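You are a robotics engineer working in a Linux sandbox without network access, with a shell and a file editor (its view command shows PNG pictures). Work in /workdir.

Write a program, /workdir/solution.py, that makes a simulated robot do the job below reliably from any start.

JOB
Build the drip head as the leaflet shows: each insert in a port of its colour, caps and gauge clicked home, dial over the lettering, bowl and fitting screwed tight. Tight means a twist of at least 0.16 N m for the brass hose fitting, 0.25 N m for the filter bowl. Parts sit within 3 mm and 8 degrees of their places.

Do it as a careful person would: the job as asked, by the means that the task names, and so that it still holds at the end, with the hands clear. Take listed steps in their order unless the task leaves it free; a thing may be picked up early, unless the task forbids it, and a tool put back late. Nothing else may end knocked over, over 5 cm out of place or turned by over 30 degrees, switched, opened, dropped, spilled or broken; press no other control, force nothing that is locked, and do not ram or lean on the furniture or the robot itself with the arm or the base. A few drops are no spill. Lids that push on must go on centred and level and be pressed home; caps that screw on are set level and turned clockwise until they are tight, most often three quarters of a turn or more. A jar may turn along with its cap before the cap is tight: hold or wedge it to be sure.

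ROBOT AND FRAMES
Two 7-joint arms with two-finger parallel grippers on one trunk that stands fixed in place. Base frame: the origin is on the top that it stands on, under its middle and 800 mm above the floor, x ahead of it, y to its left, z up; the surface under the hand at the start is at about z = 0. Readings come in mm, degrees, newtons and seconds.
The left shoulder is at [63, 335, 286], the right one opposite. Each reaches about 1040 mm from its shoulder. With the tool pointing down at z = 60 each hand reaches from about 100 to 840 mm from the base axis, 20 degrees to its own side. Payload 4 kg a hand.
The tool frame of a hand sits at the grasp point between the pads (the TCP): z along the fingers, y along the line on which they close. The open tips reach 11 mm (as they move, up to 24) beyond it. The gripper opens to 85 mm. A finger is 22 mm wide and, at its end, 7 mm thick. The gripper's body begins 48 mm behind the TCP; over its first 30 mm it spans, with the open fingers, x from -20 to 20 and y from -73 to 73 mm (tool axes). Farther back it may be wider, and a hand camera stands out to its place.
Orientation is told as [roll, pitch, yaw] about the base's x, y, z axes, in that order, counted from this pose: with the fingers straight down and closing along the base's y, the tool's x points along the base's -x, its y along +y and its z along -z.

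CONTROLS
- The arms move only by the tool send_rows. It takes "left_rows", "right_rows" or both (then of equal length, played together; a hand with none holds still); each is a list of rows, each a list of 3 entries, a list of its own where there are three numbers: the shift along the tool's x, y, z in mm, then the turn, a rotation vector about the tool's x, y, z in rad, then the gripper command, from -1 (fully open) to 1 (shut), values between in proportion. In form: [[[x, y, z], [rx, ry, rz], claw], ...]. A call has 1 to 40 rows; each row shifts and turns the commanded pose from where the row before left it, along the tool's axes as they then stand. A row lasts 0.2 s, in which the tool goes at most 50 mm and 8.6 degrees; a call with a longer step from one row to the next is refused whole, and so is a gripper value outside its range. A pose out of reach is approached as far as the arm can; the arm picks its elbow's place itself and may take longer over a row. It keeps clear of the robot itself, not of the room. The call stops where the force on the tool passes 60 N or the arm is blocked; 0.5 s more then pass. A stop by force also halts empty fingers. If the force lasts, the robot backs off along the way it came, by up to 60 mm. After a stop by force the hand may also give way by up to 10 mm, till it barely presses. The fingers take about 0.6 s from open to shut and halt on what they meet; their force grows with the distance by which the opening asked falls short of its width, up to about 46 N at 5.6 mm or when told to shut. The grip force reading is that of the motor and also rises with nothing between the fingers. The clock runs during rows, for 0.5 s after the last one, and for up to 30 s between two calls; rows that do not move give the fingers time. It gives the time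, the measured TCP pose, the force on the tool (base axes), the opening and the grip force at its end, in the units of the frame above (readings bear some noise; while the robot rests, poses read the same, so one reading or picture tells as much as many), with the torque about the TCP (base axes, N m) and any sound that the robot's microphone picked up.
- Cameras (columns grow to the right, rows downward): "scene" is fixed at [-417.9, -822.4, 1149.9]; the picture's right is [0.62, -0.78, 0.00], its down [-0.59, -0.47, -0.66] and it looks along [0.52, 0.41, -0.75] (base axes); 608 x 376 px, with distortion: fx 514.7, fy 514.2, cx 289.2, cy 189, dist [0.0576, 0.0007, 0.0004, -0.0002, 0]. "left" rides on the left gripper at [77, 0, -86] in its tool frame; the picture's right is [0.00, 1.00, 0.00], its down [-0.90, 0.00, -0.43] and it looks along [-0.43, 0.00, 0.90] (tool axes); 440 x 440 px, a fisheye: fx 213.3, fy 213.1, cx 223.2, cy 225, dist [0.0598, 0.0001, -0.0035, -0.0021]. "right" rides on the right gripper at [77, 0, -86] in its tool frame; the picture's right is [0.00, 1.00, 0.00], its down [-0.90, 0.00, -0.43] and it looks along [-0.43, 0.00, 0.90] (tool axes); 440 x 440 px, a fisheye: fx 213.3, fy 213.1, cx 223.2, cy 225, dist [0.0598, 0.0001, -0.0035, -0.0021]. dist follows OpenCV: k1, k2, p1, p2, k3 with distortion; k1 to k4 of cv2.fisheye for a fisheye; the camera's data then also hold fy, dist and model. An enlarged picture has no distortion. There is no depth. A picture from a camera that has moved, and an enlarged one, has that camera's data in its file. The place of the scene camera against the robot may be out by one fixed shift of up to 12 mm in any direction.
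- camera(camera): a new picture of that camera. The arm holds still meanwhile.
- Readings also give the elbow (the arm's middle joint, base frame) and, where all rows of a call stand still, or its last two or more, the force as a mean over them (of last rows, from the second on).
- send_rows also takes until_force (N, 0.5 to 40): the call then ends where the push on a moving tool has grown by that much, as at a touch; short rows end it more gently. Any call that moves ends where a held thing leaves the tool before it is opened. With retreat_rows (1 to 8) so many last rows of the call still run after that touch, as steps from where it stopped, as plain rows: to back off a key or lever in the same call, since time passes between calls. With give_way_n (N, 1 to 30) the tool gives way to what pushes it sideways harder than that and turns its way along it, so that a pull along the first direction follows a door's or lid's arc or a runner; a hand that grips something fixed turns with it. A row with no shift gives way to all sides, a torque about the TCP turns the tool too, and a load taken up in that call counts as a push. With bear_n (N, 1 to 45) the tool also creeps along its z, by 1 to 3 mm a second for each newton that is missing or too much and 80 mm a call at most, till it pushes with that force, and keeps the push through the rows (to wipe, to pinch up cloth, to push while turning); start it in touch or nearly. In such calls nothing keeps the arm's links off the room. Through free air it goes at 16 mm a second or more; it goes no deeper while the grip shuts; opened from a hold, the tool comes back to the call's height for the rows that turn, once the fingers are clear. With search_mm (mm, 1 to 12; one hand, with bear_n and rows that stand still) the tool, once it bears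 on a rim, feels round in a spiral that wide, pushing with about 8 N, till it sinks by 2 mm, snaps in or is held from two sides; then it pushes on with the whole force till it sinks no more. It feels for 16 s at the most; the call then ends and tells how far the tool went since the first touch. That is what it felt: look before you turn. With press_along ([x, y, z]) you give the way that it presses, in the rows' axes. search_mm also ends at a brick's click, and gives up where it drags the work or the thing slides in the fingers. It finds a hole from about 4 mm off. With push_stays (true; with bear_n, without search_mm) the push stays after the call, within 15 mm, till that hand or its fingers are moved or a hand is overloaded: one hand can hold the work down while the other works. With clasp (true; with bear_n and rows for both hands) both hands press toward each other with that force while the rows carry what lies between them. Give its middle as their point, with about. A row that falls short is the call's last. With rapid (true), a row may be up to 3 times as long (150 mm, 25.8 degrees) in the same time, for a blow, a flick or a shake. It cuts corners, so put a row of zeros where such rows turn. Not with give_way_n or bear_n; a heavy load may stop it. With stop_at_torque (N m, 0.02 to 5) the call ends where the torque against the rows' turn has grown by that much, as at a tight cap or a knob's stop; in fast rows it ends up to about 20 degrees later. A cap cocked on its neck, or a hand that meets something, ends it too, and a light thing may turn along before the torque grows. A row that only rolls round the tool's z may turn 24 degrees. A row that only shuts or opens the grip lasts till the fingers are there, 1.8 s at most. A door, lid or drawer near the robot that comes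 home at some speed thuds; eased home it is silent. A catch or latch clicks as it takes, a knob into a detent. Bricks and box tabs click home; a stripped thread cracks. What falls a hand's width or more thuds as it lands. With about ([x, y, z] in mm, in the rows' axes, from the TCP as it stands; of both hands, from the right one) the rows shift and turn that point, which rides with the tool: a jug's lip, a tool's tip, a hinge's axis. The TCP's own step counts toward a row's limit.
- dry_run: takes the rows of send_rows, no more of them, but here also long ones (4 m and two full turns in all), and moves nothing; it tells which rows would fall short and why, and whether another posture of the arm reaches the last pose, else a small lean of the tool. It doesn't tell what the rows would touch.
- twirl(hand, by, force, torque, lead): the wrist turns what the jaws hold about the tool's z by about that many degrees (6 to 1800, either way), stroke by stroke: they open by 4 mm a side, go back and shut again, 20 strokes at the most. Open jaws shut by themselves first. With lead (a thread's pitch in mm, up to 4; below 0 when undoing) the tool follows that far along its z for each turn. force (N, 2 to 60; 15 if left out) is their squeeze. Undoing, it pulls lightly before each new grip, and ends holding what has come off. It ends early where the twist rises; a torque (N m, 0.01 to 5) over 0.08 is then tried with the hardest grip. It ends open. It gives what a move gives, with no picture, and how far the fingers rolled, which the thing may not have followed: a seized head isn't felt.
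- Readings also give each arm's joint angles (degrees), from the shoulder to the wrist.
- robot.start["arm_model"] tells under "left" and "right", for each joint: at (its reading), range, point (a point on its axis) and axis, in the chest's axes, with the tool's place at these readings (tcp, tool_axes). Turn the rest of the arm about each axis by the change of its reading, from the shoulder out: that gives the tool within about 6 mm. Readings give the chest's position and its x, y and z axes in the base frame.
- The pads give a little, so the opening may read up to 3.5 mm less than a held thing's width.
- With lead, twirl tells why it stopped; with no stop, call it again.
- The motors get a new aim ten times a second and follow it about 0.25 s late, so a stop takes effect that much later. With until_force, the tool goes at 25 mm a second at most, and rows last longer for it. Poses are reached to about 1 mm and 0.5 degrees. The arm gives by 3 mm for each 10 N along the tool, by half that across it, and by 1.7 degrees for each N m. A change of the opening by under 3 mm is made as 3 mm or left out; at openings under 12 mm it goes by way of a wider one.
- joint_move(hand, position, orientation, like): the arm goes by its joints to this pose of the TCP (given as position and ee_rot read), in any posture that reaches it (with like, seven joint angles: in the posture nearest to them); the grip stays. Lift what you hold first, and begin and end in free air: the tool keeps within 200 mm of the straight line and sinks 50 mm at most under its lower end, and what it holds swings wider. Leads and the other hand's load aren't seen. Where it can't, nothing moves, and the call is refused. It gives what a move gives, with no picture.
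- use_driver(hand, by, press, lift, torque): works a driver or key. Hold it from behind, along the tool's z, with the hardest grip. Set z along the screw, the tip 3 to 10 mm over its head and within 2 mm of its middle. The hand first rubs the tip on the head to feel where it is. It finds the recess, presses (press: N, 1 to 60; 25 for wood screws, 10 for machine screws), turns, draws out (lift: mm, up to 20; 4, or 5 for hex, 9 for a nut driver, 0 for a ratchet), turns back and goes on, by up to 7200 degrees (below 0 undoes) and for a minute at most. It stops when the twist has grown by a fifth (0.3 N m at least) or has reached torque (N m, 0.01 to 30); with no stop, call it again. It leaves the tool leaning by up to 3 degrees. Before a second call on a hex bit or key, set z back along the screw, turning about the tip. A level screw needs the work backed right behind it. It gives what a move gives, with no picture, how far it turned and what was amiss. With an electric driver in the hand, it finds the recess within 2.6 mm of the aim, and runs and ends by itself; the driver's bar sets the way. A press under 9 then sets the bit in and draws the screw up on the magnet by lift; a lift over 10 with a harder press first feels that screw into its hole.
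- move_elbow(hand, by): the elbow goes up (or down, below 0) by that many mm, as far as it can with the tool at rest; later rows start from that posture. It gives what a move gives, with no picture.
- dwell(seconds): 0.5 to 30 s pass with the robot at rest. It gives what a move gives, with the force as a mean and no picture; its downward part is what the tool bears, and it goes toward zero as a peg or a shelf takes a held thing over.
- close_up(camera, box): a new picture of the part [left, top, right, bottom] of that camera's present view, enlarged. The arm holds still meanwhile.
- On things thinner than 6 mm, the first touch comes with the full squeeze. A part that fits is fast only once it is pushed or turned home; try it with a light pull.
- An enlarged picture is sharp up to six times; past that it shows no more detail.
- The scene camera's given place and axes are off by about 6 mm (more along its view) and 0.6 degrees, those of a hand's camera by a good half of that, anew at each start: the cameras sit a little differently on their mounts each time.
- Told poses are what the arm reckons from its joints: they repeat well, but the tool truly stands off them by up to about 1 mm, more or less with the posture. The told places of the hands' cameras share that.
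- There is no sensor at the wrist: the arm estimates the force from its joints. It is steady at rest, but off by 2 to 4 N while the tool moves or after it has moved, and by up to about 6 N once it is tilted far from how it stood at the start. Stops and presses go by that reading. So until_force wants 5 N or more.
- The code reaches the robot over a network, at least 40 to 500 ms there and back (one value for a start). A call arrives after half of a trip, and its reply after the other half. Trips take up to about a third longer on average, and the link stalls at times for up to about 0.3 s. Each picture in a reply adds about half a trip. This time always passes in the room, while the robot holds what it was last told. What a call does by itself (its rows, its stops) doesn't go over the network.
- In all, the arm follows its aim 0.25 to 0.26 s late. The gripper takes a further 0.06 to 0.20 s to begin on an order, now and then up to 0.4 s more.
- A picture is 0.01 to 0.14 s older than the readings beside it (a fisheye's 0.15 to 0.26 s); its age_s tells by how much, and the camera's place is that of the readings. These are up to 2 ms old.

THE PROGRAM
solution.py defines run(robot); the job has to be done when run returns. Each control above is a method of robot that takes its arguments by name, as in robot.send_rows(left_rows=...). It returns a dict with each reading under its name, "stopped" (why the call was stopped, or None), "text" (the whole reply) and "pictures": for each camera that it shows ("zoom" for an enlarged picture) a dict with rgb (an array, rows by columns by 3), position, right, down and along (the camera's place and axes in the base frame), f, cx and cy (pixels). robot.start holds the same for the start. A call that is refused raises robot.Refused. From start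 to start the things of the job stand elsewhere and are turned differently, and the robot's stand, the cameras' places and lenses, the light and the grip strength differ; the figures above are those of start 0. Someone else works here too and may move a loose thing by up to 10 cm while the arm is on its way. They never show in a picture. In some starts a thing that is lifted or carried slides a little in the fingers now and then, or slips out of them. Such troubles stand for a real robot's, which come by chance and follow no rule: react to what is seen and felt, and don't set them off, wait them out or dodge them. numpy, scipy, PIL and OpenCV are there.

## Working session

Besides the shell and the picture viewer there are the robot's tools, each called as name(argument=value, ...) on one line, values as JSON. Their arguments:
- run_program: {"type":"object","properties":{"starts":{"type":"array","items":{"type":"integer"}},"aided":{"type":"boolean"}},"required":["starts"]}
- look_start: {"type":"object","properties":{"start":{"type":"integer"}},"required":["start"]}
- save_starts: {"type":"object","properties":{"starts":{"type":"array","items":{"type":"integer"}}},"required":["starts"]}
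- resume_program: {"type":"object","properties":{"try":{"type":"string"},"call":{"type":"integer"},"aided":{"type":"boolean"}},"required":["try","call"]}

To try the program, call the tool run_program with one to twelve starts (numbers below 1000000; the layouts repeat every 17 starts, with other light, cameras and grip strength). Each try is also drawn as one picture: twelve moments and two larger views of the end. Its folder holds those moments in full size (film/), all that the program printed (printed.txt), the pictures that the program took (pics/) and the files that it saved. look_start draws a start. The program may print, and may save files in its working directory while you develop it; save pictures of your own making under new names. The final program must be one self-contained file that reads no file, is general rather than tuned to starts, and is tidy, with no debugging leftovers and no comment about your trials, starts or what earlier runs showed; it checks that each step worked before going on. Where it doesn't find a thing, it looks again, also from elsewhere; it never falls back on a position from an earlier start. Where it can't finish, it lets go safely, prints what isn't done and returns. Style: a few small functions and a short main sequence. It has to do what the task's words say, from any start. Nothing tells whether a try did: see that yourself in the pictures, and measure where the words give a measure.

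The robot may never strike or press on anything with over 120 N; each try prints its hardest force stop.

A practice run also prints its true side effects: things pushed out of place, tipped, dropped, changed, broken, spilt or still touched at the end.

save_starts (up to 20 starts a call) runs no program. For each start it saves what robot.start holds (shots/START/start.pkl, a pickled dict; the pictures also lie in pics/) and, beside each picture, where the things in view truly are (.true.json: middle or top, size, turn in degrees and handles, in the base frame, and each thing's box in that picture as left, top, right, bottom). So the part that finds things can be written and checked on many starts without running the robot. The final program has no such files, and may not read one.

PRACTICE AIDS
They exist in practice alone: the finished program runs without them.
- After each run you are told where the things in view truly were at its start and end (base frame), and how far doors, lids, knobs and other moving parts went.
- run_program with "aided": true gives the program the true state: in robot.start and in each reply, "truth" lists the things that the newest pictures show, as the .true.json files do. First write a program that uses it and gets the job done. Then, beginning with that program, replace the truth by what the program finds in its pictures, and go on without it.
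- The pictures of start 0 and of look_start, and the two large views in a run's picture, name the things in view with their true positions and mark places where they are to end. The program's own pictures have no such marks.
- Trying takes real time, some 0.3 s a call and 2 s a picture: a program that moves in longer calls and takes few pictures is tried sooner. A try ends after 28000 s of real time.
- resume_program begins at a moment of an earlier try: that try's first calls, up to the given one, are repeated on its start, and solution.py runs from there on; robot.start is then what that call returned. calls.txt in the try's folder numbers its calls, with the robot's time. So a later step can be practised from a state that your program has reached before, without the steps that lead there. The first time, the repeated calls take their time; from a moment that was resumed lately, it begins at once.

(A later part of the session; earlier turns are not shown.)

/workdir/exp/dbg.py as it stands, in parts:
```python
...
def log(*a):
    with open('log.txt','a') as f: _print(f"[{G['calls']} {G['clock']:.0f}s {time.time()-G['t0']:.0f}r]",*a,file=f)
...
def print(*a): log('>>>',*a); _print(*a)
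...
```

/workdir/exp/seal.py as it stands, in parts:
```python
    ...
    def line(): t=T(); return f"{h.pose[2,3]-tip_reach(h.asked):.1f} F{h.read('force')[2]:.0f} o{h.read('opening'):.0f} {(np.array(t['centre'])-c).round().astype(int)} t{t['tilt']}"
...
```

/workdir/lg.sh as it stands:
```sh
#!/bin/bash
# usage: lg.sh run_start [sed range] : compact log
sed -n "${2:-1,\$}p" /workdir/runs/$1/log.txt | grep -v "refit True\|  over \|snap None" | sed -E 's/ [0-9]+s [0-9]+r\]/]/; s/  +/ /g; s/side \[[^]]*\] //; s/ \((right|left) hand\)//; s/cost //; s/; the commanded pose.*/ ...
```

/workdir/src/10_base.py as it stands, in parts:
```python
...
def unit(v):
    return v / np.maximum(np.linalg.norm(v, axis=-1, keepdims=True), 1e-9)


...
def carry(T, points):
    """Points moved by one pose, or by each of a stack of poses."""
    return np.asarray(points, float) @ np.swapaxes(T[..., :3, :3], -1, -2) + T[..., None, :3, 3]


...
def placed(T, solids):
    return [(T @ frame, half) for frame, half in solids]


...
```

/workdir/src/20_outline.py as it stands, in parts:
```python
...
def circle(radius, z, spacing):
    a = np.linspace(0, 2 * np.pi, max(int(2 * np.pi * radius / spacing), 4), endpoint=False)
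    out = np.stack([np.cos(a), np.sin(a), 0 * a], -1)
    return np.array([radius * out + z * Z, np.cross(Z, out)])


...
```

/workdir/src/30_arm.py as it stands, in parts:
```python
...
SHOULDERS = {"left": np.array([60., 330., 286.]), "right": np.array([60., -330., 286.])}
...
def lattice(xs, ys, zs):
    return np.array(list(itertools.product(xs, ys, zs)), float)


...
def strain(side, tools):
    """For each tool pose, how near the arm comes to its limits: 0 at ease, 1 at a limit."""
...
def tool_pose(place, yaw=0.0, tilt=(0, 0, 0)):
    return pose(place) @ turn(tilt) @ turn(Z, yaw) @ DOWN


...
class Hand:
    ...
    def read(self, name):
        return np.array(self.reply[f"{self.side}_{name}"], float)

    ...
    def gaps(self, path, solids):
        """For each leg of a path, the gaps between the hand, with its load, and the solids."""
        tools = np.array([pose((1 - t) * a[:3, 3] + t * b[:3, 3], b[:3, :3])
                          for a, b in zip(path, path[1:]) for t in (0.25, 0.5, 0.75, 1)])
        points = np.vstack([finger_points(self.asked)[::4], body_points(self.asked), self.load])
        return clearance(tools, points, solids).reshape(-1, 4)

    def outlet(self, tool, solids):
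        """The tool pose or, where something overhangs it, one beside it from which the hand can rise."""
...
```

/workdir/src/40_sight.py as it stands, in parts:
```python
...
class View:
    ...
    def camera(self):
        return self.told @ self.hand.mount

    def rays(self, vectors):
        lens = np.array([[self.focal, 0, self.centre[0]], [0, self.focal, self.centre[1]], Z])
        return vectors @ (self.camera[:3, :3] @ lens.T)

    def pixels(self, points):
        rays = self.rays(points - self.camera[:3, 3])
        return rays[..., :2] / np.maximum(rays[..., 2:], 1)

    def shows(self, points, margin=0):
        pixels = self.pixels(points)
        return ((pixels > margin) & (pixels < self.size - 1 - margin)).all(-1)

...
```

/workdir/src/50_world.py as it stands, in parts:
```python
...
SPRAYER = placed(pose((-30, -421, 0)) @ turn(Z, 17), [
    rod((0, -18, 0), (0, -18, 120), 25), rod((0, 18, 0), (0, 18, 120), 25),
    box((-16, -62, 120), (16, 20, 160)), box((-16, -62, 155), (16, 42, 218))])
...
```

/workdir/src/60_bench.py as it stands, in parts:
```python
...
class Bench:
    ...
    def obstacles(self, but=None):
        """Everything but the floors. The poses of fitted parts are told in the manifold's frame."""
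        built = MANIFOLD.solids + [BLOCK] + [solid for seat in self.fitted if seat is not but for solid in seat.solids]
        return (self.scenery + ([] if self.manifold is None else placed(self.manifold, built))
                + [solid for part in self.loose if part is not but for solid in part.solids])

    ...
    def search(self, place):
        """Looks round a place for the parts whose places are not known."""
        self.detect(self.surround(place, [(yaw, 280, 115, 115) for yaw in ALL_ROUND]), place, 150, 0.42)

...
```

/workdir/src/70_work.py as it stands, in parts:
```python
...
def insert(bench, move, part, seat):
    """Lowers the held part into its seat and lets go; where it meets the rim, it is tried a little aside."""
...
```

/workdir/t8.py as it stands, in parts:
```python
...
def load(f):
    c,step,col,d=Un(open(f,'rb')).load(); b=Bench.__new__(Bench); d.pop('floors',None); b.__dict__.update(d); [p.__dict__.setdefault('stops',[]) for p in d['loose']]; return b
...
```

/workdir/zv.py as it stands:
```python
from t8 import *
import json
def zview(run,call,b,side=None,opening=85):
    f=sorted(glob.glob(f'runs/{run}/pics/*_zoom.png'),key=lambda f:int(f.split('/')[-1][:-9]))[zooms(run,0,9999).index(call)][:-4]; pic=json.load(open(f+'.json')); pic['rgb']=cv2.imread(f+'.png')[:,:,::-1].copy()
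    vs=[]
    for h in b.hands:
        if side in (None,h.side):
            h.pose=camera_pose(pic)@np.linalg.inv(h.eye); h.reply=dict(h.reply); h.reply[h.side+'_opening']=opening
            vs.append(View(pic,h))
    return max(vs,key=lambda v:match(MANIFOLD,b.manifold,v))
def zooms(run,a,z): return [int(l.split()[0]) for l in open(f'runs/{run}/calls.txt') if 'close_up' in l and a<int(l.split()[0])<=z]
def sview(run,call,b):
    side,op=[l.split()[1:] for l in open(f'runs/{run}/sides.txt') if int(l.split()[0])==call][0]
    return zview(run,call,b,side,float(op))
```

```bash
cd /workdir; grep -a -v python /tmp/load.txt | sort -k3 -n | tail -1; ./lg.sh 038_start14 "1,\$" 165 | grep -v "feel\|unwind\|seated\|held 0\|short:" | awk '/DROP/{f=1} f' | grep -v ">>> Trying again: the right" | head -48
```

```text
06:16 2.39 2824
[685] DROP at [338.2 -271.3 260.3]
[685] >>> Trying again: test drop.
[721] STILL MISSING green insert near [337.2 -272.5 233.7] [([420.0, -310.0, 7.0], 90)]
[788] found red insert [276.7 -341. 27. ] | 0.81 err [0.7 -1. -0. ] tilt 0
[788] found green insert [219.6 -569.2 7. ] _ 0.26 err [-53.4 -312.2 -56. ] tilt 0
[788] found gauge [363.2 117.1 62. ] | 0.67 
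[788] found cap [110.6 -423.8 13.9] _ 0.67 err [0.6 0.1 -0. ] tilt 90
[788] found cap [198.7 165.9 26.9] _ 0.67 err [0.8 -0.4 -0.1] tilt 90
[788] found cap [260.4 -408.7 27. ] _ 0.65 err [0.5 -0.5 -0.1] tilt 90
[788] found cap [384.8 -485.9 16.5] | 0.64 err [0.8 -0.9 -0.5] tilt 0
[788] found cap [323.2 -332.1 27. ] _ 0.58 err [0.9 -1.1 -0. ] tilt 90
[788] found cap [128.5 -541.6 14. ] _ 0.41 err [0.4 -0.3 0. ] tilt 90
[792] green insert [219.6 -569.2 7. ] seat right 4.8 (#0, dry 0) t60uy-109 > t30dy-135 w14 r7
[798] ! None stopped in row 31: the force on the tool passed its limit at 70 N (the readings are from after the stop)
[798] inspect ? n1 0.06 moved 10.6 err [-44.8 -309.7 -56. ] tilt 0 #66
[819] press rightt0y75 79.8:1 74.2:0 71.4:0 [-1.2 0.9 0.2] err [50.9 49.3 0. ] tilt 0
[831] STILL MISSING green insert near [219.6 -569.2 7. ] [([420.0, -310.0, 7.0], 90)]
[895] found red insert [276.7 -340.9 27. ] | 0.80 err [0.7 -0.9 0. ] tilt 0
[895] found gauge [363. 117.4 62. ] | 0.73 
[895] found cap [110.9 -423.6 14. ] _ 0.71 err [1. 0.3 0. ] tilt 90
[895] found cap [260.1 -408.6 26.9] _ 0.71 err [0.2 -0.3 -0. ] tilt 90
[895] found cap [198.7 166.2 27. ] _ 0.66 err [0.7 -0.2 -0. ] tilt 90
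[895] found cap [384.8 -486. 16.5] | 0.62 err [0.8 -1. -0.5] tilt 0
[895] found cap [322.8 -332.3 27. ] _ 0.49 err [0.5 -1.3 0.1] tilt 90
[895] found cap [128.4 -541.2 14. ] _ 0.44 err [0.3 -0. -0. ] tilt 90
[895] >>> Trying again: no loose green insert is to be seen.
[973] found red insert [276.6 -340.6 27. ] | 0.80 err [0.6 -0.6 -0. ] tilt 0
[973] found green insert [261.9 -266.4 56. ] _ 0.39 err [-11.1 -9.4 -7. ] tilt 0
[973] found gauge [363. 117.2 61.9] | 0.74 
[973] found cap [111.1 -423.7 14. ] _ 0.68 err [1.2 0.3 0. ] tilt 90
[973] found cap [198.4 166.2 26.9] _ 0.68 err [0.5 -0.2 -0.1] tilt 90
[973] found cap [260.5 -408.8 26.9] _ 0.68 err [0.6 -0.5 -0.1] tilt 90
[973] found cap [384.8 -486.1 16.5] | 0.61 err [0.8 -1.1 -0.5] tilt 0
[973] found cap [323. -332.2 27. ] _ 0.56 err [0.6 -1.3 0. ] tilt 90
[973] found cap [-93.7 13.7 14. ] _ 0.34 err [-291.5 -153.7 -13. ] tilt 90
[975] green insert [261.9 -266.4 56. ] lay left 15.5 (#0, dry 0) t0y90 > t0y-0 w14 r7
[982] inspect ? n3 0.38 moved 19.9 err [3.2 -1.4 -7. ] tilt 0 #76 #77
[982] >>> Trying again: the green insert is not where it was seen.
[1013] STILL MISSING green insert near [261.9 -266.4 56. ] [([420.0, -310.0, 7.0], 90)]
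[1088] found red insert [276.7 -341.5 27. ] | 0.78 err [0.7 -1.5 -0. ] tilt 0
[1088] found green insert [227.6 -563.1 7. ] _ 0.35 err [-45.4 -306.1 -56. ] tilt 0
[1088] found gauge [363.4 117.7 62. ] | 0.71 
[1088] found cap [111. -423.8 14. ] _ 0.71 err [1.1 0.2 -0. ] tilt 90
[1088] found cap [198.6 166.3 26.9] _ 0.63 err [0.6 -0.1 -0. ] tilt 90
[1088] found cap [384.9 -486.1 16.5] | 0.62 err [0.9 -1.1 -0.5] tilt 0
[1088] found cap [260.3 -409. 26.8] _ 0.60 err [0.4 -0.7 -0.1] tilt 90
[1088] found cap [128.4 -541.7 14. ] _ 0.50 err [0.2 -0.4 0. ] tilt 90
[1088] found cap [322.8 -332.4 27. ] _ 0.49 err [0.5 -1.4 0. ] tilt 90
```

```bash
cd /workdir && grep -a -n "passed its limit" runs/038_start14/log.txt | grep -a "!" | sed -E 's/ [0-9]+s [0-9]+r\].*row/] row/; s/\(the read.*//; s/: the force on the tool passed its limit//' | tr '\n' ' '; echo; n=$(grep -a -n "at 121 N" runs/038_start14/log.txt | head -1 | cut -d: -f1); ./lg.sh 038_start14 "$((n-3)),$((n+1))" 170; grep -a -B2 "! None.*passed its limit" runs/038_start14/log.txt | grep -a "cost" | cut -c1-120;  python3 -c "
import re;s=open('runs/038_start14/calls.txt').read().split('\n'); print(s[790:800])"; ls runs/038_start14/film | head -20
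```

```text
192:[798] row 31 (right hand) at 70 N  238:[1095] row 17 (right hand) at 70 N  280:[1360] row 14 (right hand) at 60 N  296:[1456] row 17 (right hand) at 121 N  350:[1825] row 18 (right hand) at 71 N  407:[2065] row 24 (right hand) at 78 N  551:[2619] row 23 (right hand) at 87 N  560:[2700] row 20 (right hand) at 83 N  569:[2791] row 17 (right hand) at 68 N  579:[2872] row 18 (right hand) at 72 N  587:[2953] row 20 (right hand) at 81 N  
[1449] found cap [322.7 -332. 26.9] _ 0.52 err [0.4 -1.1 -0. ] tilt 90
[1449] found cap [128.1 -541.7 14. ] _ 0.50 err [0. -0.4 -0. ] tilt 90
[1453] green insert [229.9 -565.5 7. ] seat right 5.5 (#0, dry 0) t50uy-139 > t40dy-120 w14 r7
[1456] ! None stopped in row 17: the force on the tool passed its limit at 121 N (the readings are from after the stop)
[1456] inspect ? n1 0.07 moved 5.8 err [-47. -312.3 -56. ] tilt 0 #102
[792 1721s 2778r] green insert [ 219.6 -569.2    7. ] seat right cost 4.8 (#0, dry 0) t60uy-109 > t30dy-135 w14 r7
[1092 2349s 3570r] green insert [ 227.6 -563.1    7. ] seat right cost 5.1 (#0, dry 0) t50uy-135 > t40dy-120 w14 r7
[1453 3057s 4486r] green insert [ 229.9 -565.5    7. ] seat right cost 5.5 (#0, dry 0) t50uy-139 > t40dy-120 w14 r7
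[1822 3819s 5386r] green insert [ 226.6 -564.3    7. ] seat right cost 5.0 (#0, dry 0) t50uy-134 > t40dy-120 w14 r7
['791 1713.4 s dry_run', '792 1720.7 s send_rows', '793 1721.1 s close_up', '794 1721.8 s dry_run', '795 1727.8 s send_rows', '796 1728.2 s close_up', '797 1728.8 s dry_run', '798 1736.0 s send_rows', '799 1736.4 s dry_run', '800 1745.5 s send_rows']
00_0s.png
01_116s.png
02_327s.png
03_837s.png
04_1301s.png
05_2025s.png
06_2765s.png
07_3586s.png
08_4408s.png
09_5420s.png
10_6696s.png
11_8136s.png
```

View /workdir/runs/038_start14/film.png

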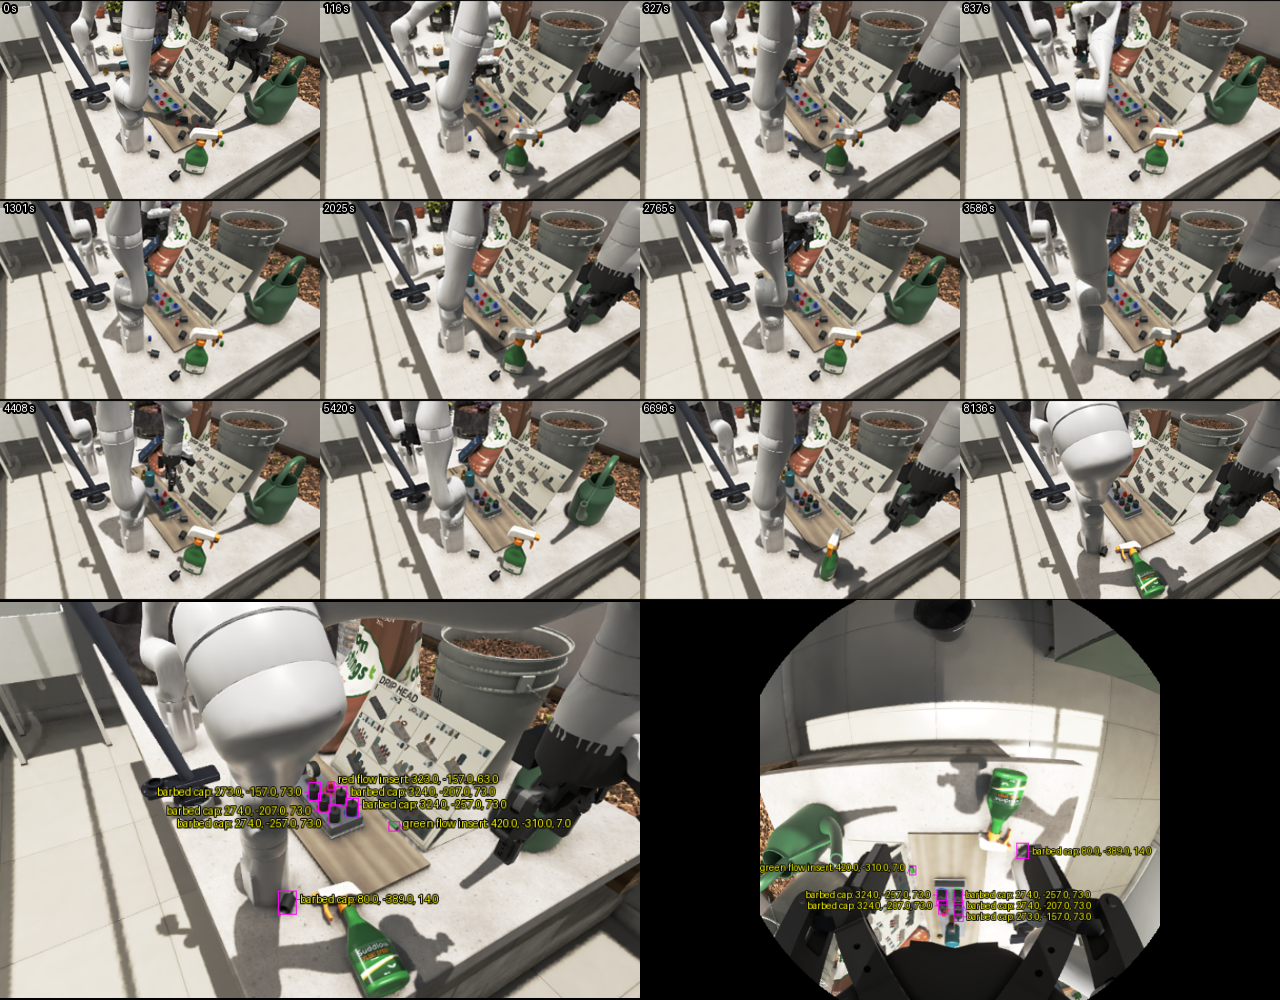

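```bash
cd /workdir && ls runs/038_start14/pics | wc -l; ls runs/038_start14/pics | sed -E 's/^[0-9]+_//' | sort | uniq -c; grep -a "short:" runs/038_start14/log.txt | cut -c1-130 | head -5; cat > /tmp/t1.py <<'EOF'
import sys; sys.path.insert(0,'/workdir')
from zv import *
b=load('runs/038_start14/miss0721.pkl'); h=b.hands[1]
spot=np.array([219.6,-569.2,7]); out=unit((spot-SHOULDERS['right'])*(1,1,0))
places=[spot*(1,1,0)+back*out for back in sorted(range(-200,200,10),key=abs)]
h.asked=85
for yaw in (90,-90):
    yaw+=np.degrees(np.arctan2(out[1],out[0]))+180
    tools=np.array([tool_pose(p+170*Z,yaw) for p in places]); T=tools[np.argmin(np.maximum(strain('right',tools),0.3))]
    print(T[:3,3].round(),round(yaw),h.gaps([T,T],b.obstacles()).min().round(),(h.outlet(T,b.obstacles())-T)[:3,3])
print(b.origin[:3,3])
EOF
python3 /tmp/t1.py; grep -a -n "outlet" runs/038_start14/log.txt | sed -n 1,12p | cut -c1-100
```

```text
2754
      1 left.json
      1 left.png
      1 right.json
      1 right.png
      1 scene.json
      1 scene.png
   1374 zoom.json
   1374 zoom.png
[556 1202s 2174r]   noway 21 88 right hand would fall short: row 9, 10, 11, 12, 13, 14 (row 9: joint 6, 7 at its end (1 is at the 
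[665 1439s 2436r]     short: clock: 1438.7 left_position: [261.6, 676.3, 371.1] left_ee_rot: [-0.2, 0.0, -90.1] left_force: [-1.9,
[1360 2871s 4258r]   noway 21 0 right hand would fall short: row 9, 10, 11, 12, 13, 14 (row 9: joint 6, 7 at its end (1 is at the 
[2065 4382s 5947r]   noway 38 0 left hand would fall short: row 4, 5, 6 (row 4: joint 4 at its end (1 is at the shoulder); short b
[2309 4936s 6531r]   noway 0 0 right hand would fall short: row 9, 10, 11, 12, 13, 14 (row 9: joint 6, 7 at its end (1 is at the s
[ 220. -569.  170.] 214 13.0 [0. 0. 0.]
[ 220. -569.  170.] 34 13.0 [0. 0. 0.]
[ 298.94862188 -110.18884069    0.        ]
51:[231 462s 835r]     outlet [139.  267.6  81.9] [30.  0.]
139:[524 1202s 2148r]     outlet [ 158.7 -345.7  106.9] [30. 30.]
147:[581 1278s 2220r]     outlet [ 121.8 -266.2  280. ] [ 0. 30.]
148:[581 1278s 2220r]     outlet [ 121.8 -266.2  280. ] [ 0. 30.]
166:[665 1439s 2436r]     outlet [ 139.3 -349.3   43. ] [30.  0.]
175:[682 1472s 2475r]     outlet [ 386.9 -522.5   90.3] [  0. -30.]
446:[2192 4716s 6259r]     outlet [ 384.3 -483.8   84. ] [-30.   0.]
478:[2280 4882s 6464r]     outlet [ 361.2 -448.5   76. ] [-30.  60.]
482:[2289 4900s 6481r]     outlet [ 350.6 -388.    91.7] [-30.   0.]
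```

```bash
cd /workdir && cat >> zv.py <<'EOF'
def wire(view,solids,col=(0,0,255),im=None):
    im=np.round(view.tone**2-4)[:,:,::-1].astype(np.uint8).copy() if im is None else im
    for F,h in solids:
        if len(h)==3:
            c=lattice(*[(-a,a) for a in h]); L=[(c[i],c[j]) for i in range(8) for j in range(i) if (c[i]!=c[j]).sum()==1]
        else:
            r=circle(h[0],0,h[0]/3)[0]; L=[(r[i]+s*h[1]*Z,r[i-1]+s*h[1]*Z) for i in range(len(r)) for s in (-1,1)]
        for a,c in L:
            P=carry(F,[a,c])
            if (view.rays(P-view.camera[:3,3])[:,2]>20).all():
                u=view.pixels(P).round().astype(int); cv2.line(im,tuple(map(int,u[0])),tuple(map(int,u[1])),col,1)
    return im
def grid(ims,n=3):
    ims=ims+[0*ims[0]]*(-len(ims)%n); cv2.imwrite('v/a.png',np.vstack([np.hstack(ims[i:i+n]) for i in range(0,len(ims),n)]))
EOF
cat > /tmp/t1.py <<'EOF'
import sys; sys.path.insert(0,'/workdir')
from zv import *
run='038_start14'; b=load(f'runs/{run}/miss0721.pkl'); S=placed(b.origin,SPRAYER); ims=[]
for z in zooms(run,722,835):
    v=sview(run,z,b)
    if v.shows(carry(b.origin,[(-30,-430,190)]),20).all(): print(z,v.camera[:3,3].round()); ims.append(wire(v,S))
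grid(ims[:3]+ims[-3:])
EOF
python3 /tmp/t1.py
```

```text
744 [ 317. -387.  410.]
750 [ 247. -487.  410.]
751 [ 247. -487.  410.]
754 [ 317. -587.  410.]
755 [ 317. -587.  410.]
796 [ 287. -528.  250.]
822 [ 240. -494.  360.]
825 [ 298. -589.  359.]
```

View /workdir/v/a.png

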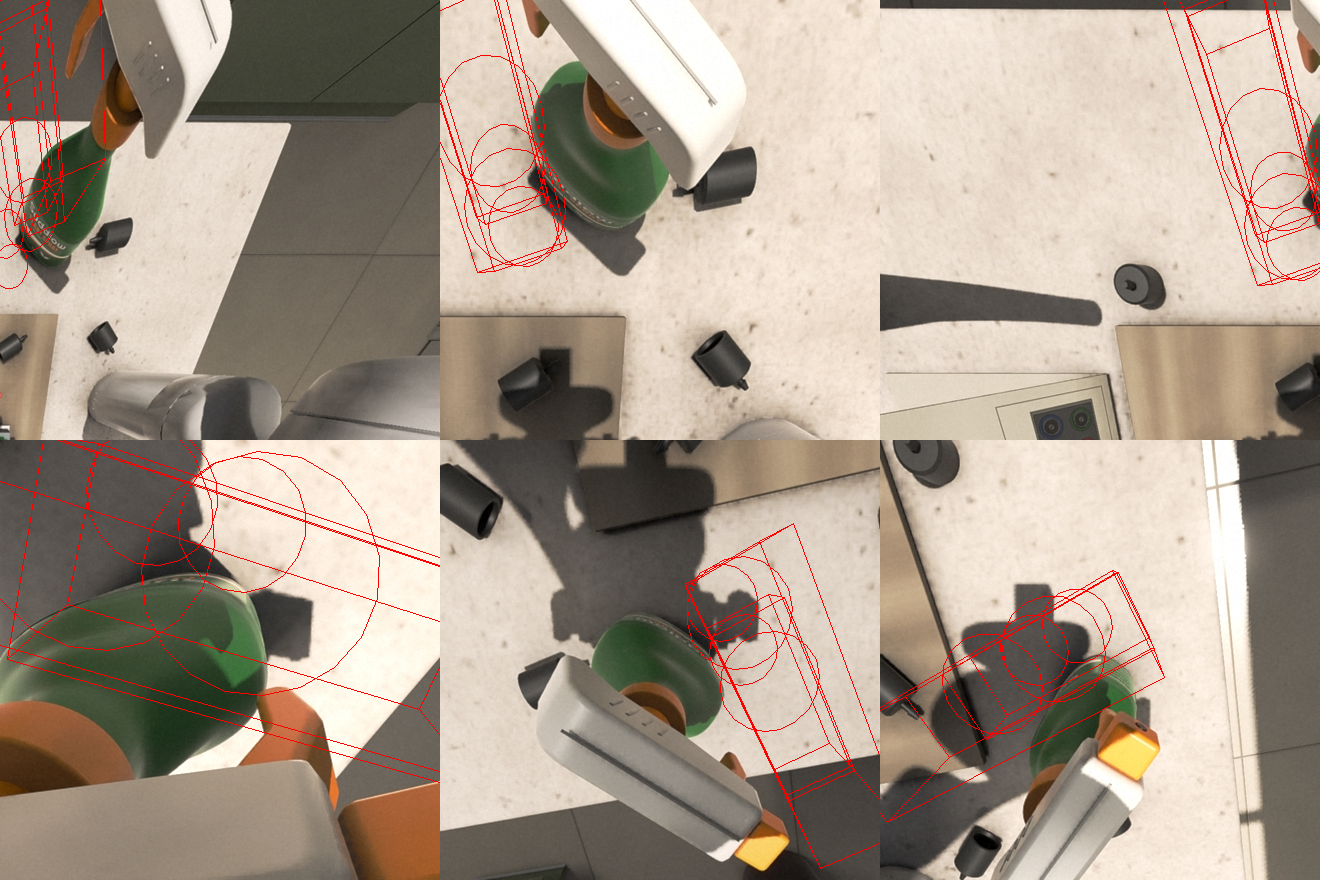

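```bash
cd /workdir && ls shots | tr '\n' ' '; ls shots/14 shots/14/pics 2>/dev/null; python3 - <<'EOF'
import json,glob,collections
D=collections.defaultdict(dict); sy={}
for s in range(17):
    for f in glob.glob(f'shots/{s}/pics/*.true.json')+glob.glob(f'shots/{s}/*.true.json'):
        j=json.load(open(f)); L=j if isinstance(j,list) else j.get('things',j)
        for t in L:
            if t['name']=='orange seal': sy[s]=t['centre'][1]
            D[t['name']][s]=t
for n,d in D.items():
    if not any(k in n for k in ('insert','cap','seal','strainer','screen','fitting','filter bowl','gauge')):
        print(n,{s:(round(t.get('centre',t.get('top'))[0]-298),round(t.get('centre',t.get('top'))[1]-sy.get(s,0)+304.5),t.get('yaw',t.get('turn'))) for s,t in d.items()}, list(d.values())[0].get('size'))
print(sy)
EOF
```

```text
0 1 10 11 12 13 14 15 16 2 3 4 5 6 7 8 9 shots/14:
pics
start.pkl

shots/14/pics:
000_left.json
000_left.png
000_left.true.json
000_right.json
000_right.png
000_right.true.json
000_scene.json
000_scene.png
000_scene.true.json
{0: 145.0, 1: 245.0, 2: -55.0, 3: 145.0, 4: 145.0, 5: 45.0, 6: -55.0, 7: 345.0, 8: 45.0, 9: 345.0, 10: -55.0, 11: 295.0, 12: 45.0, 13: 145.0, 14: 195.0, 15: 45.0, 16: -55.0}
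```

```bash
cd /workdir && python3 - <<'EOF'
import cv2,numpy as np,json
sy={0: 145.0, 1: 245.0, 2: -55.0, 3: 145.0, 4: 145.0, 5: 45.0, 6: -55.0, 7: 345.0, 8: 45.0, 9: 345.0, 10: -55.0, 11: 295.0, 12: 45.0, 13: 145.0, 14: 195.0, 15: 45.0, 16: -55.0}
ims=[]
for s in range(17):
    j=json.load(open(f'shots/{s}/pics/000_scene.json')); im=cv2.imread(f'shots/{s}/pics/000_scene.png')
    R=np.array([j['right'],j['down'],j['along']]); 
    def px(P):
        q=(np.array(P,float)-j['position'])@R.T; x=q[...,:2]/q[...,2:]; r2=(x**2).sum(-1,keepdims=True)
        return x*(1+j['dist'][0]*r2)*j['f']+(j['cx'],j['cy'])
    # top view at z=0 in the manifold frame: x up, y left
    xs=np.arange(420,-260,-2.2); ys=np.arange(-120,-640,-2.2)
    P=np.stack(np.meshgrid(xs+298,ys+sy[s]-304.5,indexing='ij'),-1); P=np.concatenate([P,0*P[...,:1]],-1)
    u=px(P).astype(np.float32); o=cv2.remap(im,u[...,0],u[...,1],cv2.INTER_LINEAR)
    for x,y in ((-30,-421),(-112,-351),(107,-351),(120,-325)): cv2.circle(o,(int((-120-y)/2.2),int((420-x)/2.2)),3,(0,0,255),-1)
    cv2.putText(o,f'{s} {sy[s]:.0f}',(3,14),0,0.5,(0,255,255),2); ims.append(o)
ims.append(0*ims[0]); cv2.imwrite('v/a.png',np.vstack([np.hstack(ims[i:i+6]) for i in (0,6,12)]))
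EOF
```

```text
(no output)
```

View /workdir/v/a.png

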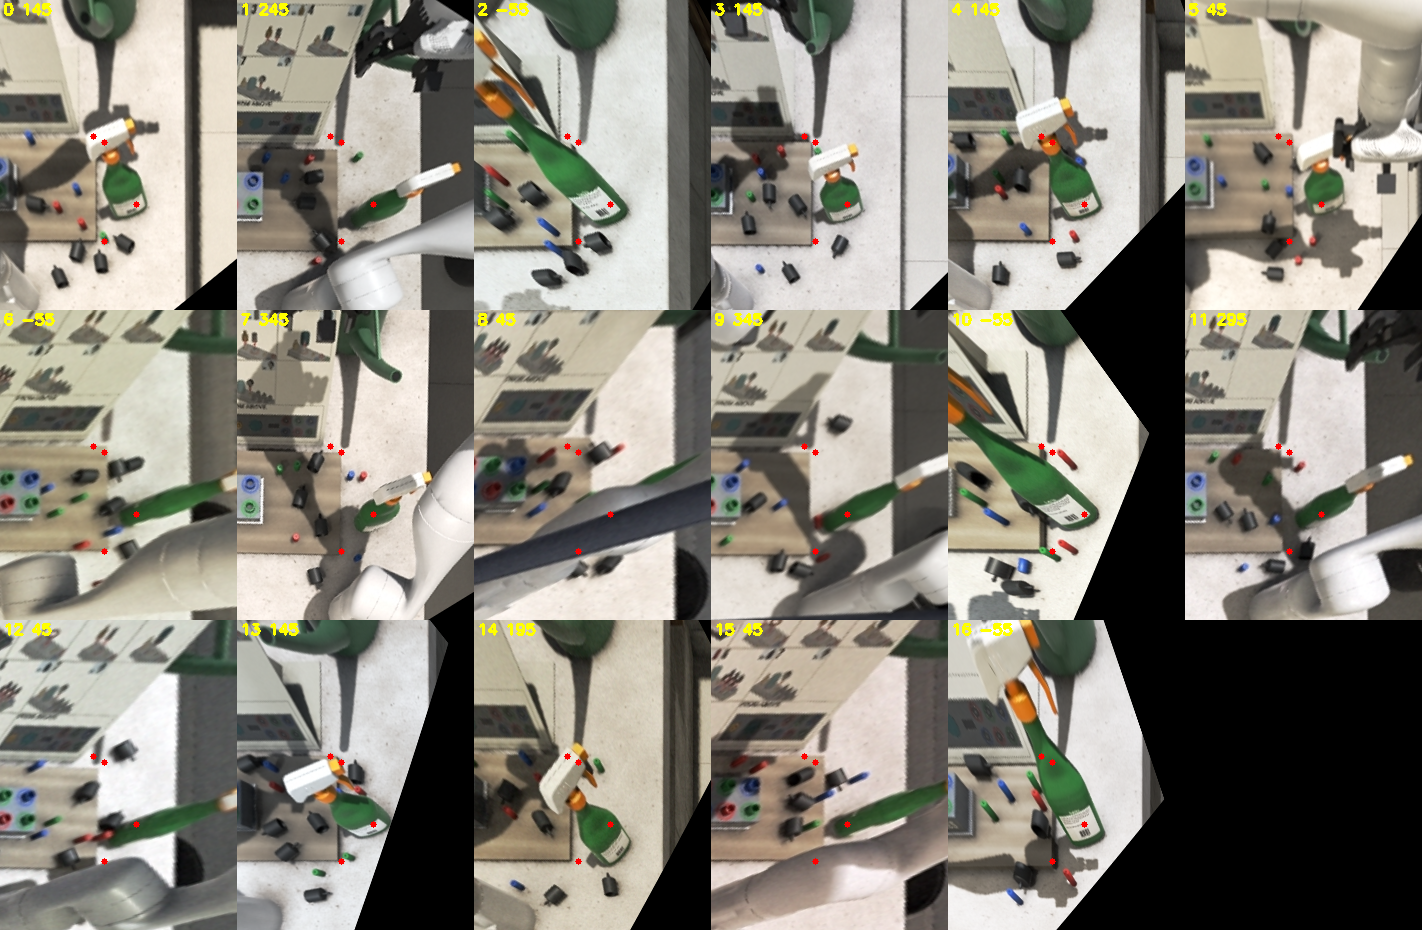

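```bash
cd /workdir && for s in 4 15; do ./lg.sh 038_start$s "1,\$" 120 | awk '/DONE 17/{f=1} f' | grep -a "DROP\|found\|MISSING\|inspect" | head -14; echo; done;  ./lg.sh 038_start11 "1,\$" 130 | grep -a -A5 -m1 DROP; python3 - <<'EOF'
import cv2,numpy as np,glob
ims=[]
for s in (4,15):
    im=cv2.imread(f'runs/038_start{s}/film.png'); ims.append(im[600:1000])
cv2.imwrite('v/a.png',np.vstack(ims))
EOF
```

```text
[1370] inspect ? n2 0.35 moved 22.4 #171
[1404] STILL MISSING gauge near [58.1 8.5 11.6] []
[1468] found gauge [299. 207.5 9.9] _ 0.52 
[1479] inspect ? n3 0.38 moved 3.1 #178 #179
[1516] found gauge [298.4 206.6 10. ] _ 0.51 
[1525] inspect False n3 0.57 moved 17.9 #186 #187
[1530] inspect True n4 0.54 moved 0.9 #188
[1548] inspect True n1 0.58 moved 3.8 #190
[1555] DROP at [102.1 -122.9 42.9]
[1587] found gauge [99. -125.3 10. ] _ 0.69 
[1593] inspect True n1 0.53 moved 3.5 #197
[1601] DROP at [249.7 -148.3 148.8]
[1635] STILL MISSING gauge near [239.3 -148.6 138.8] []
[1705] found gauge [85.8 -194.9 10. ] _ 0.45 

[976] inspect False n3 0.54 moved 6.5 #139 #140
[979] inspect True n4 0.61 moved 3.9 #141
[988] DROP at [223.9 -48.7 81.7]
[1017] found gauge [232.4 -60.7 23. ] _ 0.71 
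[1024] inspect True n1 0.54 moved 1.7 #148
[1044] inspect True n1 0.61 moved 2.7 #150
[1053] DROP at [228.3 -11.2 225.2]
[1088] STILL MISSING gauge near [235.4 -18.5 212.4] []
[1155] found gauge [229.3 -39.5 23. ] _ 0.36 
[1168] inspect ? n3 0.25 moved 4.4 #157 #158
[1198] STILL MISSING gauge near [229.3 -39.5 23. ] []
[1269] found gauge [232.1 -37.9 23. ] _ 0.35 
[1280] inspect ? n3 0.38 moved 17.0 #165 #166
[1311] STILL MISSING gauge near [232.1 -37.9 23. ] []

[119] DROP at [296.6 65.6 123.5]
[119] >>> Trying again: test drop.
[134] seated False 4 [] err [-0.8 -22.8 -3. ] tilt 43 #3
[147] STILL MISSING seal near [296.9 65.7 105.4] [([298.0, 88.0, 69.0], 43)]
[211] found bowl [372.4 300. 50. ] | 0.85 
[211] found green insert [383.8 -203.7 27. ] | 0.82 err [-2.2 -1.7 -0. ] tilt 0
```

View /workdir/v/a.png

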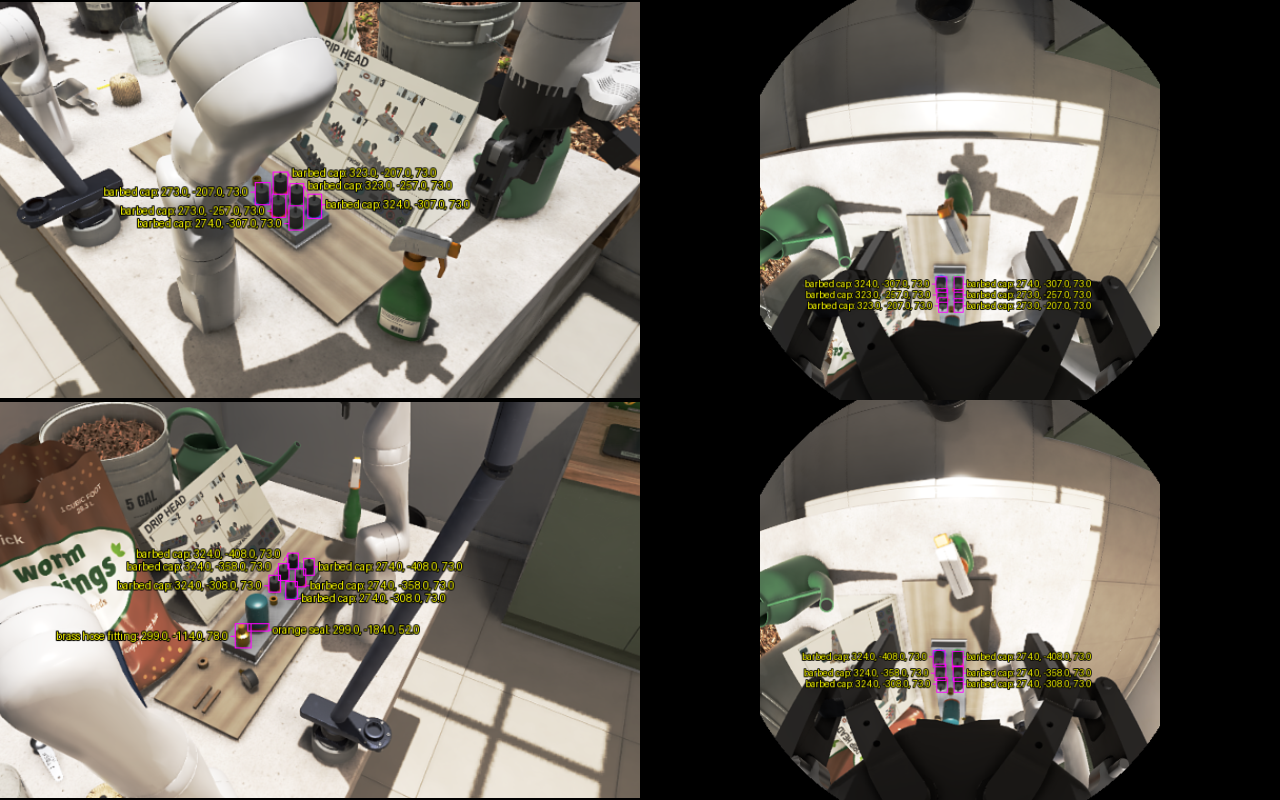

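```bash
cd /workdir && cat > /tmp/t1.py <<'EOF'
import sys; sys.path.insert(0,'/workdir')
from zv import *
def ortho(v,M,xs,ys,z):
    P=lattice(xs,ys,[z]).reshape(len(xs),len(ys),3); u=v.pixels(carry(M,P.reshape(-1,3))).reshape(len(xs),len(ys),2).astype(np.float32)
    return cv2.remap(np.round(v.tone**2-4)[:,:,::-1].astype(np.uint8),u[...,0],u[...,1],cv2.INTER_LINEAR)
rows=[]
for run,st in (('038_start14','state00'),('038_start5','state00'),('038_start9','state00')):
    b=load(f'runs/{run}/{st}.pkl'); vs=[sview(run,z,b) for z in zooms(run,0,115)[-24:]]
    xs=np.arange(175,75,-0.6); ys=np.arange(560,-400,-0.7)
    out=np.zeros((len(xs),len(ys),3),np.uint8); best=np.full(out.shape[:2],1e9)
    P=carry(b.origin,lattice(xs,ys,[0]))
    for v in vs:
        o=ortho(v,b.origin,xs,ys,0); d=np.linalg.norm((P-v.camera[:3,3])[:,:2],axis=1)+1e6*~v.shows(P,2); d=d.reshape(best.shape)
        m=(d<best)&(d<1e5); out[m]=o[m]; best[m]=d[m]
    for x in (107.5,120,130,140):
        r=int((175-x)/0.6); out[r,::6]=(0,0,255)
    for y in range(500,-400,-100): cv2.putText(out,str(y),(int((560-y)/0.7),160),0,0.4,(255,0,0),1); out[140:150,int((560-y)/0.7)]=(255,0,0)
    rows.append(out)
cv2.imwrite('v/a.png',np.vstack(rows))
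EOF
python3 /tmp/t1.py; python3 - <<'EOF'
import re,glob
sy={0: 145.0, 1: 245.0, 2: -55.0, 3: 145.0, 4: 145.0, 5: 45.0, 6: -55.0, 7: 345.0, 8: 45.0, 9: 345.0, 10: -55.0, 11: 295.0, 12: 45.0, 13: 145.0, 14: 195.0, 15: 45.0, 16: -55.0}
out=[]
for f in sorted(glob.glob('/workdir/runs/038_*/log.txt')):
    s=int(re.search(r'start(\d+)',f).group(1)); L=open(f,errors='ignore').read().split('\n')
    for i,l in enumerate(L):
        if 'DROP at' in l or ('>>>' in l and 'left the tool' in l):
            h=re.search(r'DROP at \[(.*)\]',l); h=round(float(h.group(1).split()[2])) if h else 'R'
            for m in L[i+1:i+25]:
                k=re.search(r'found (\w+ ?\w*) \[(.*?)\] (.) (\S+)',m)
                if k: p=list(map(float,k.group(2).split())); out.append(f"{k.group(1)[-6:]} h{h} {p[0]-298:.0f},{p[1]-sy[s]+304.5:.0f},{p[2]:.0f}{k.group(3)}{k.group(4)[1:]}"); break
                if 'MISSING' in m: out.append(f"MISS s{s} h{h} "+re.sub(r'.*MISSING (.*) near \[.*?\] ',r'\1',m).replace('.0','')); break
print('; '.join(out))
EOF
```

```text
MISS s11 h124 seal[([298, 88, 69], 43)]; screen h199 -166,171,13_.45; screen h199 -70,232,38|.83; screen h87 -44,226,26_.47; MISS s11 h84 seal[([309, 88, 69], 43)]; bowl h151 -126,146,35_.76; insert h150 -104,-191,20_.81; cap h80 -28,-213,27_.61; cap h61 -128,-171,19_.60; cap h67 -222,-255,14_.60; cap h50 -52,-268,27_.54; cap h200 -90,-301,27_.55; MISS s11 hR seal[([299, 68, 52], 0)]; gauge h70 -91,238,23_.66; itting h89 -81,262,30_.67; insert h105 -63,-313,20_.83; cap h43 -134,-339,14_.50; MISS s12 h200 gauge[]; MISS s14 h260 green insert[([420, -310, 7], 90)]; insert h112 101,-110,20_.84; insert h70 93,-271,20_.74; cap h82 16,-306,27_.53; insert h150 -74,-220,27|.73; cap h201 66,-334,27_.53; gauge h82 -66,199,23_.71; MISS s15 h225 gauge[];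 itting h150 -134,246,17_.64; itting h105 -89,240,29|.73; screen h199 -92,116,26_.52; MISS s16 h200 screen[([110, -283, 13], 90)]; insert h105 8,-394,7_.88; cap hR 67,-395,14_.65; gauge h66 -84,250,23_.69; insert h108 76,-260,20_.80; MISS s3 h151 blue insert[([87, -269, 7], 90)]; insert h115 89,-114,27|.71; insert h105 88,-112,27|.66; cap h60 -9,-256,27_.52; cap h52 -191,56,14_.50; cap h91 -10,-259,27_.53; gauge h61 -175,110,10_.57; MISS s4 h200 bowl[]; MISS s4 h150 green insert[([103, -293, 7], 90)]; insert h94 13,-245,27|.67; cap h152 -144,-146,14_.59; cap h89 -65,228,27_.67; MISS s4 h200 cap[([87, -173, 14], 90)]; cap h82 -102,-14,30|.48; gauge h43 -199,34,10_.69; MISS s4 h149 gauge[]; insert h150 -77,-228,20_.84; cap h149 -140,-123,14_.57; MISS s7 h151 bowl[]; insert h112 94,-204,27|.79; gauge h104 65,226,62|.73; screen h200 -18,258,26_.54; cap hR -0,-249,26_.60; cap h90 9,-209,27_.59
```

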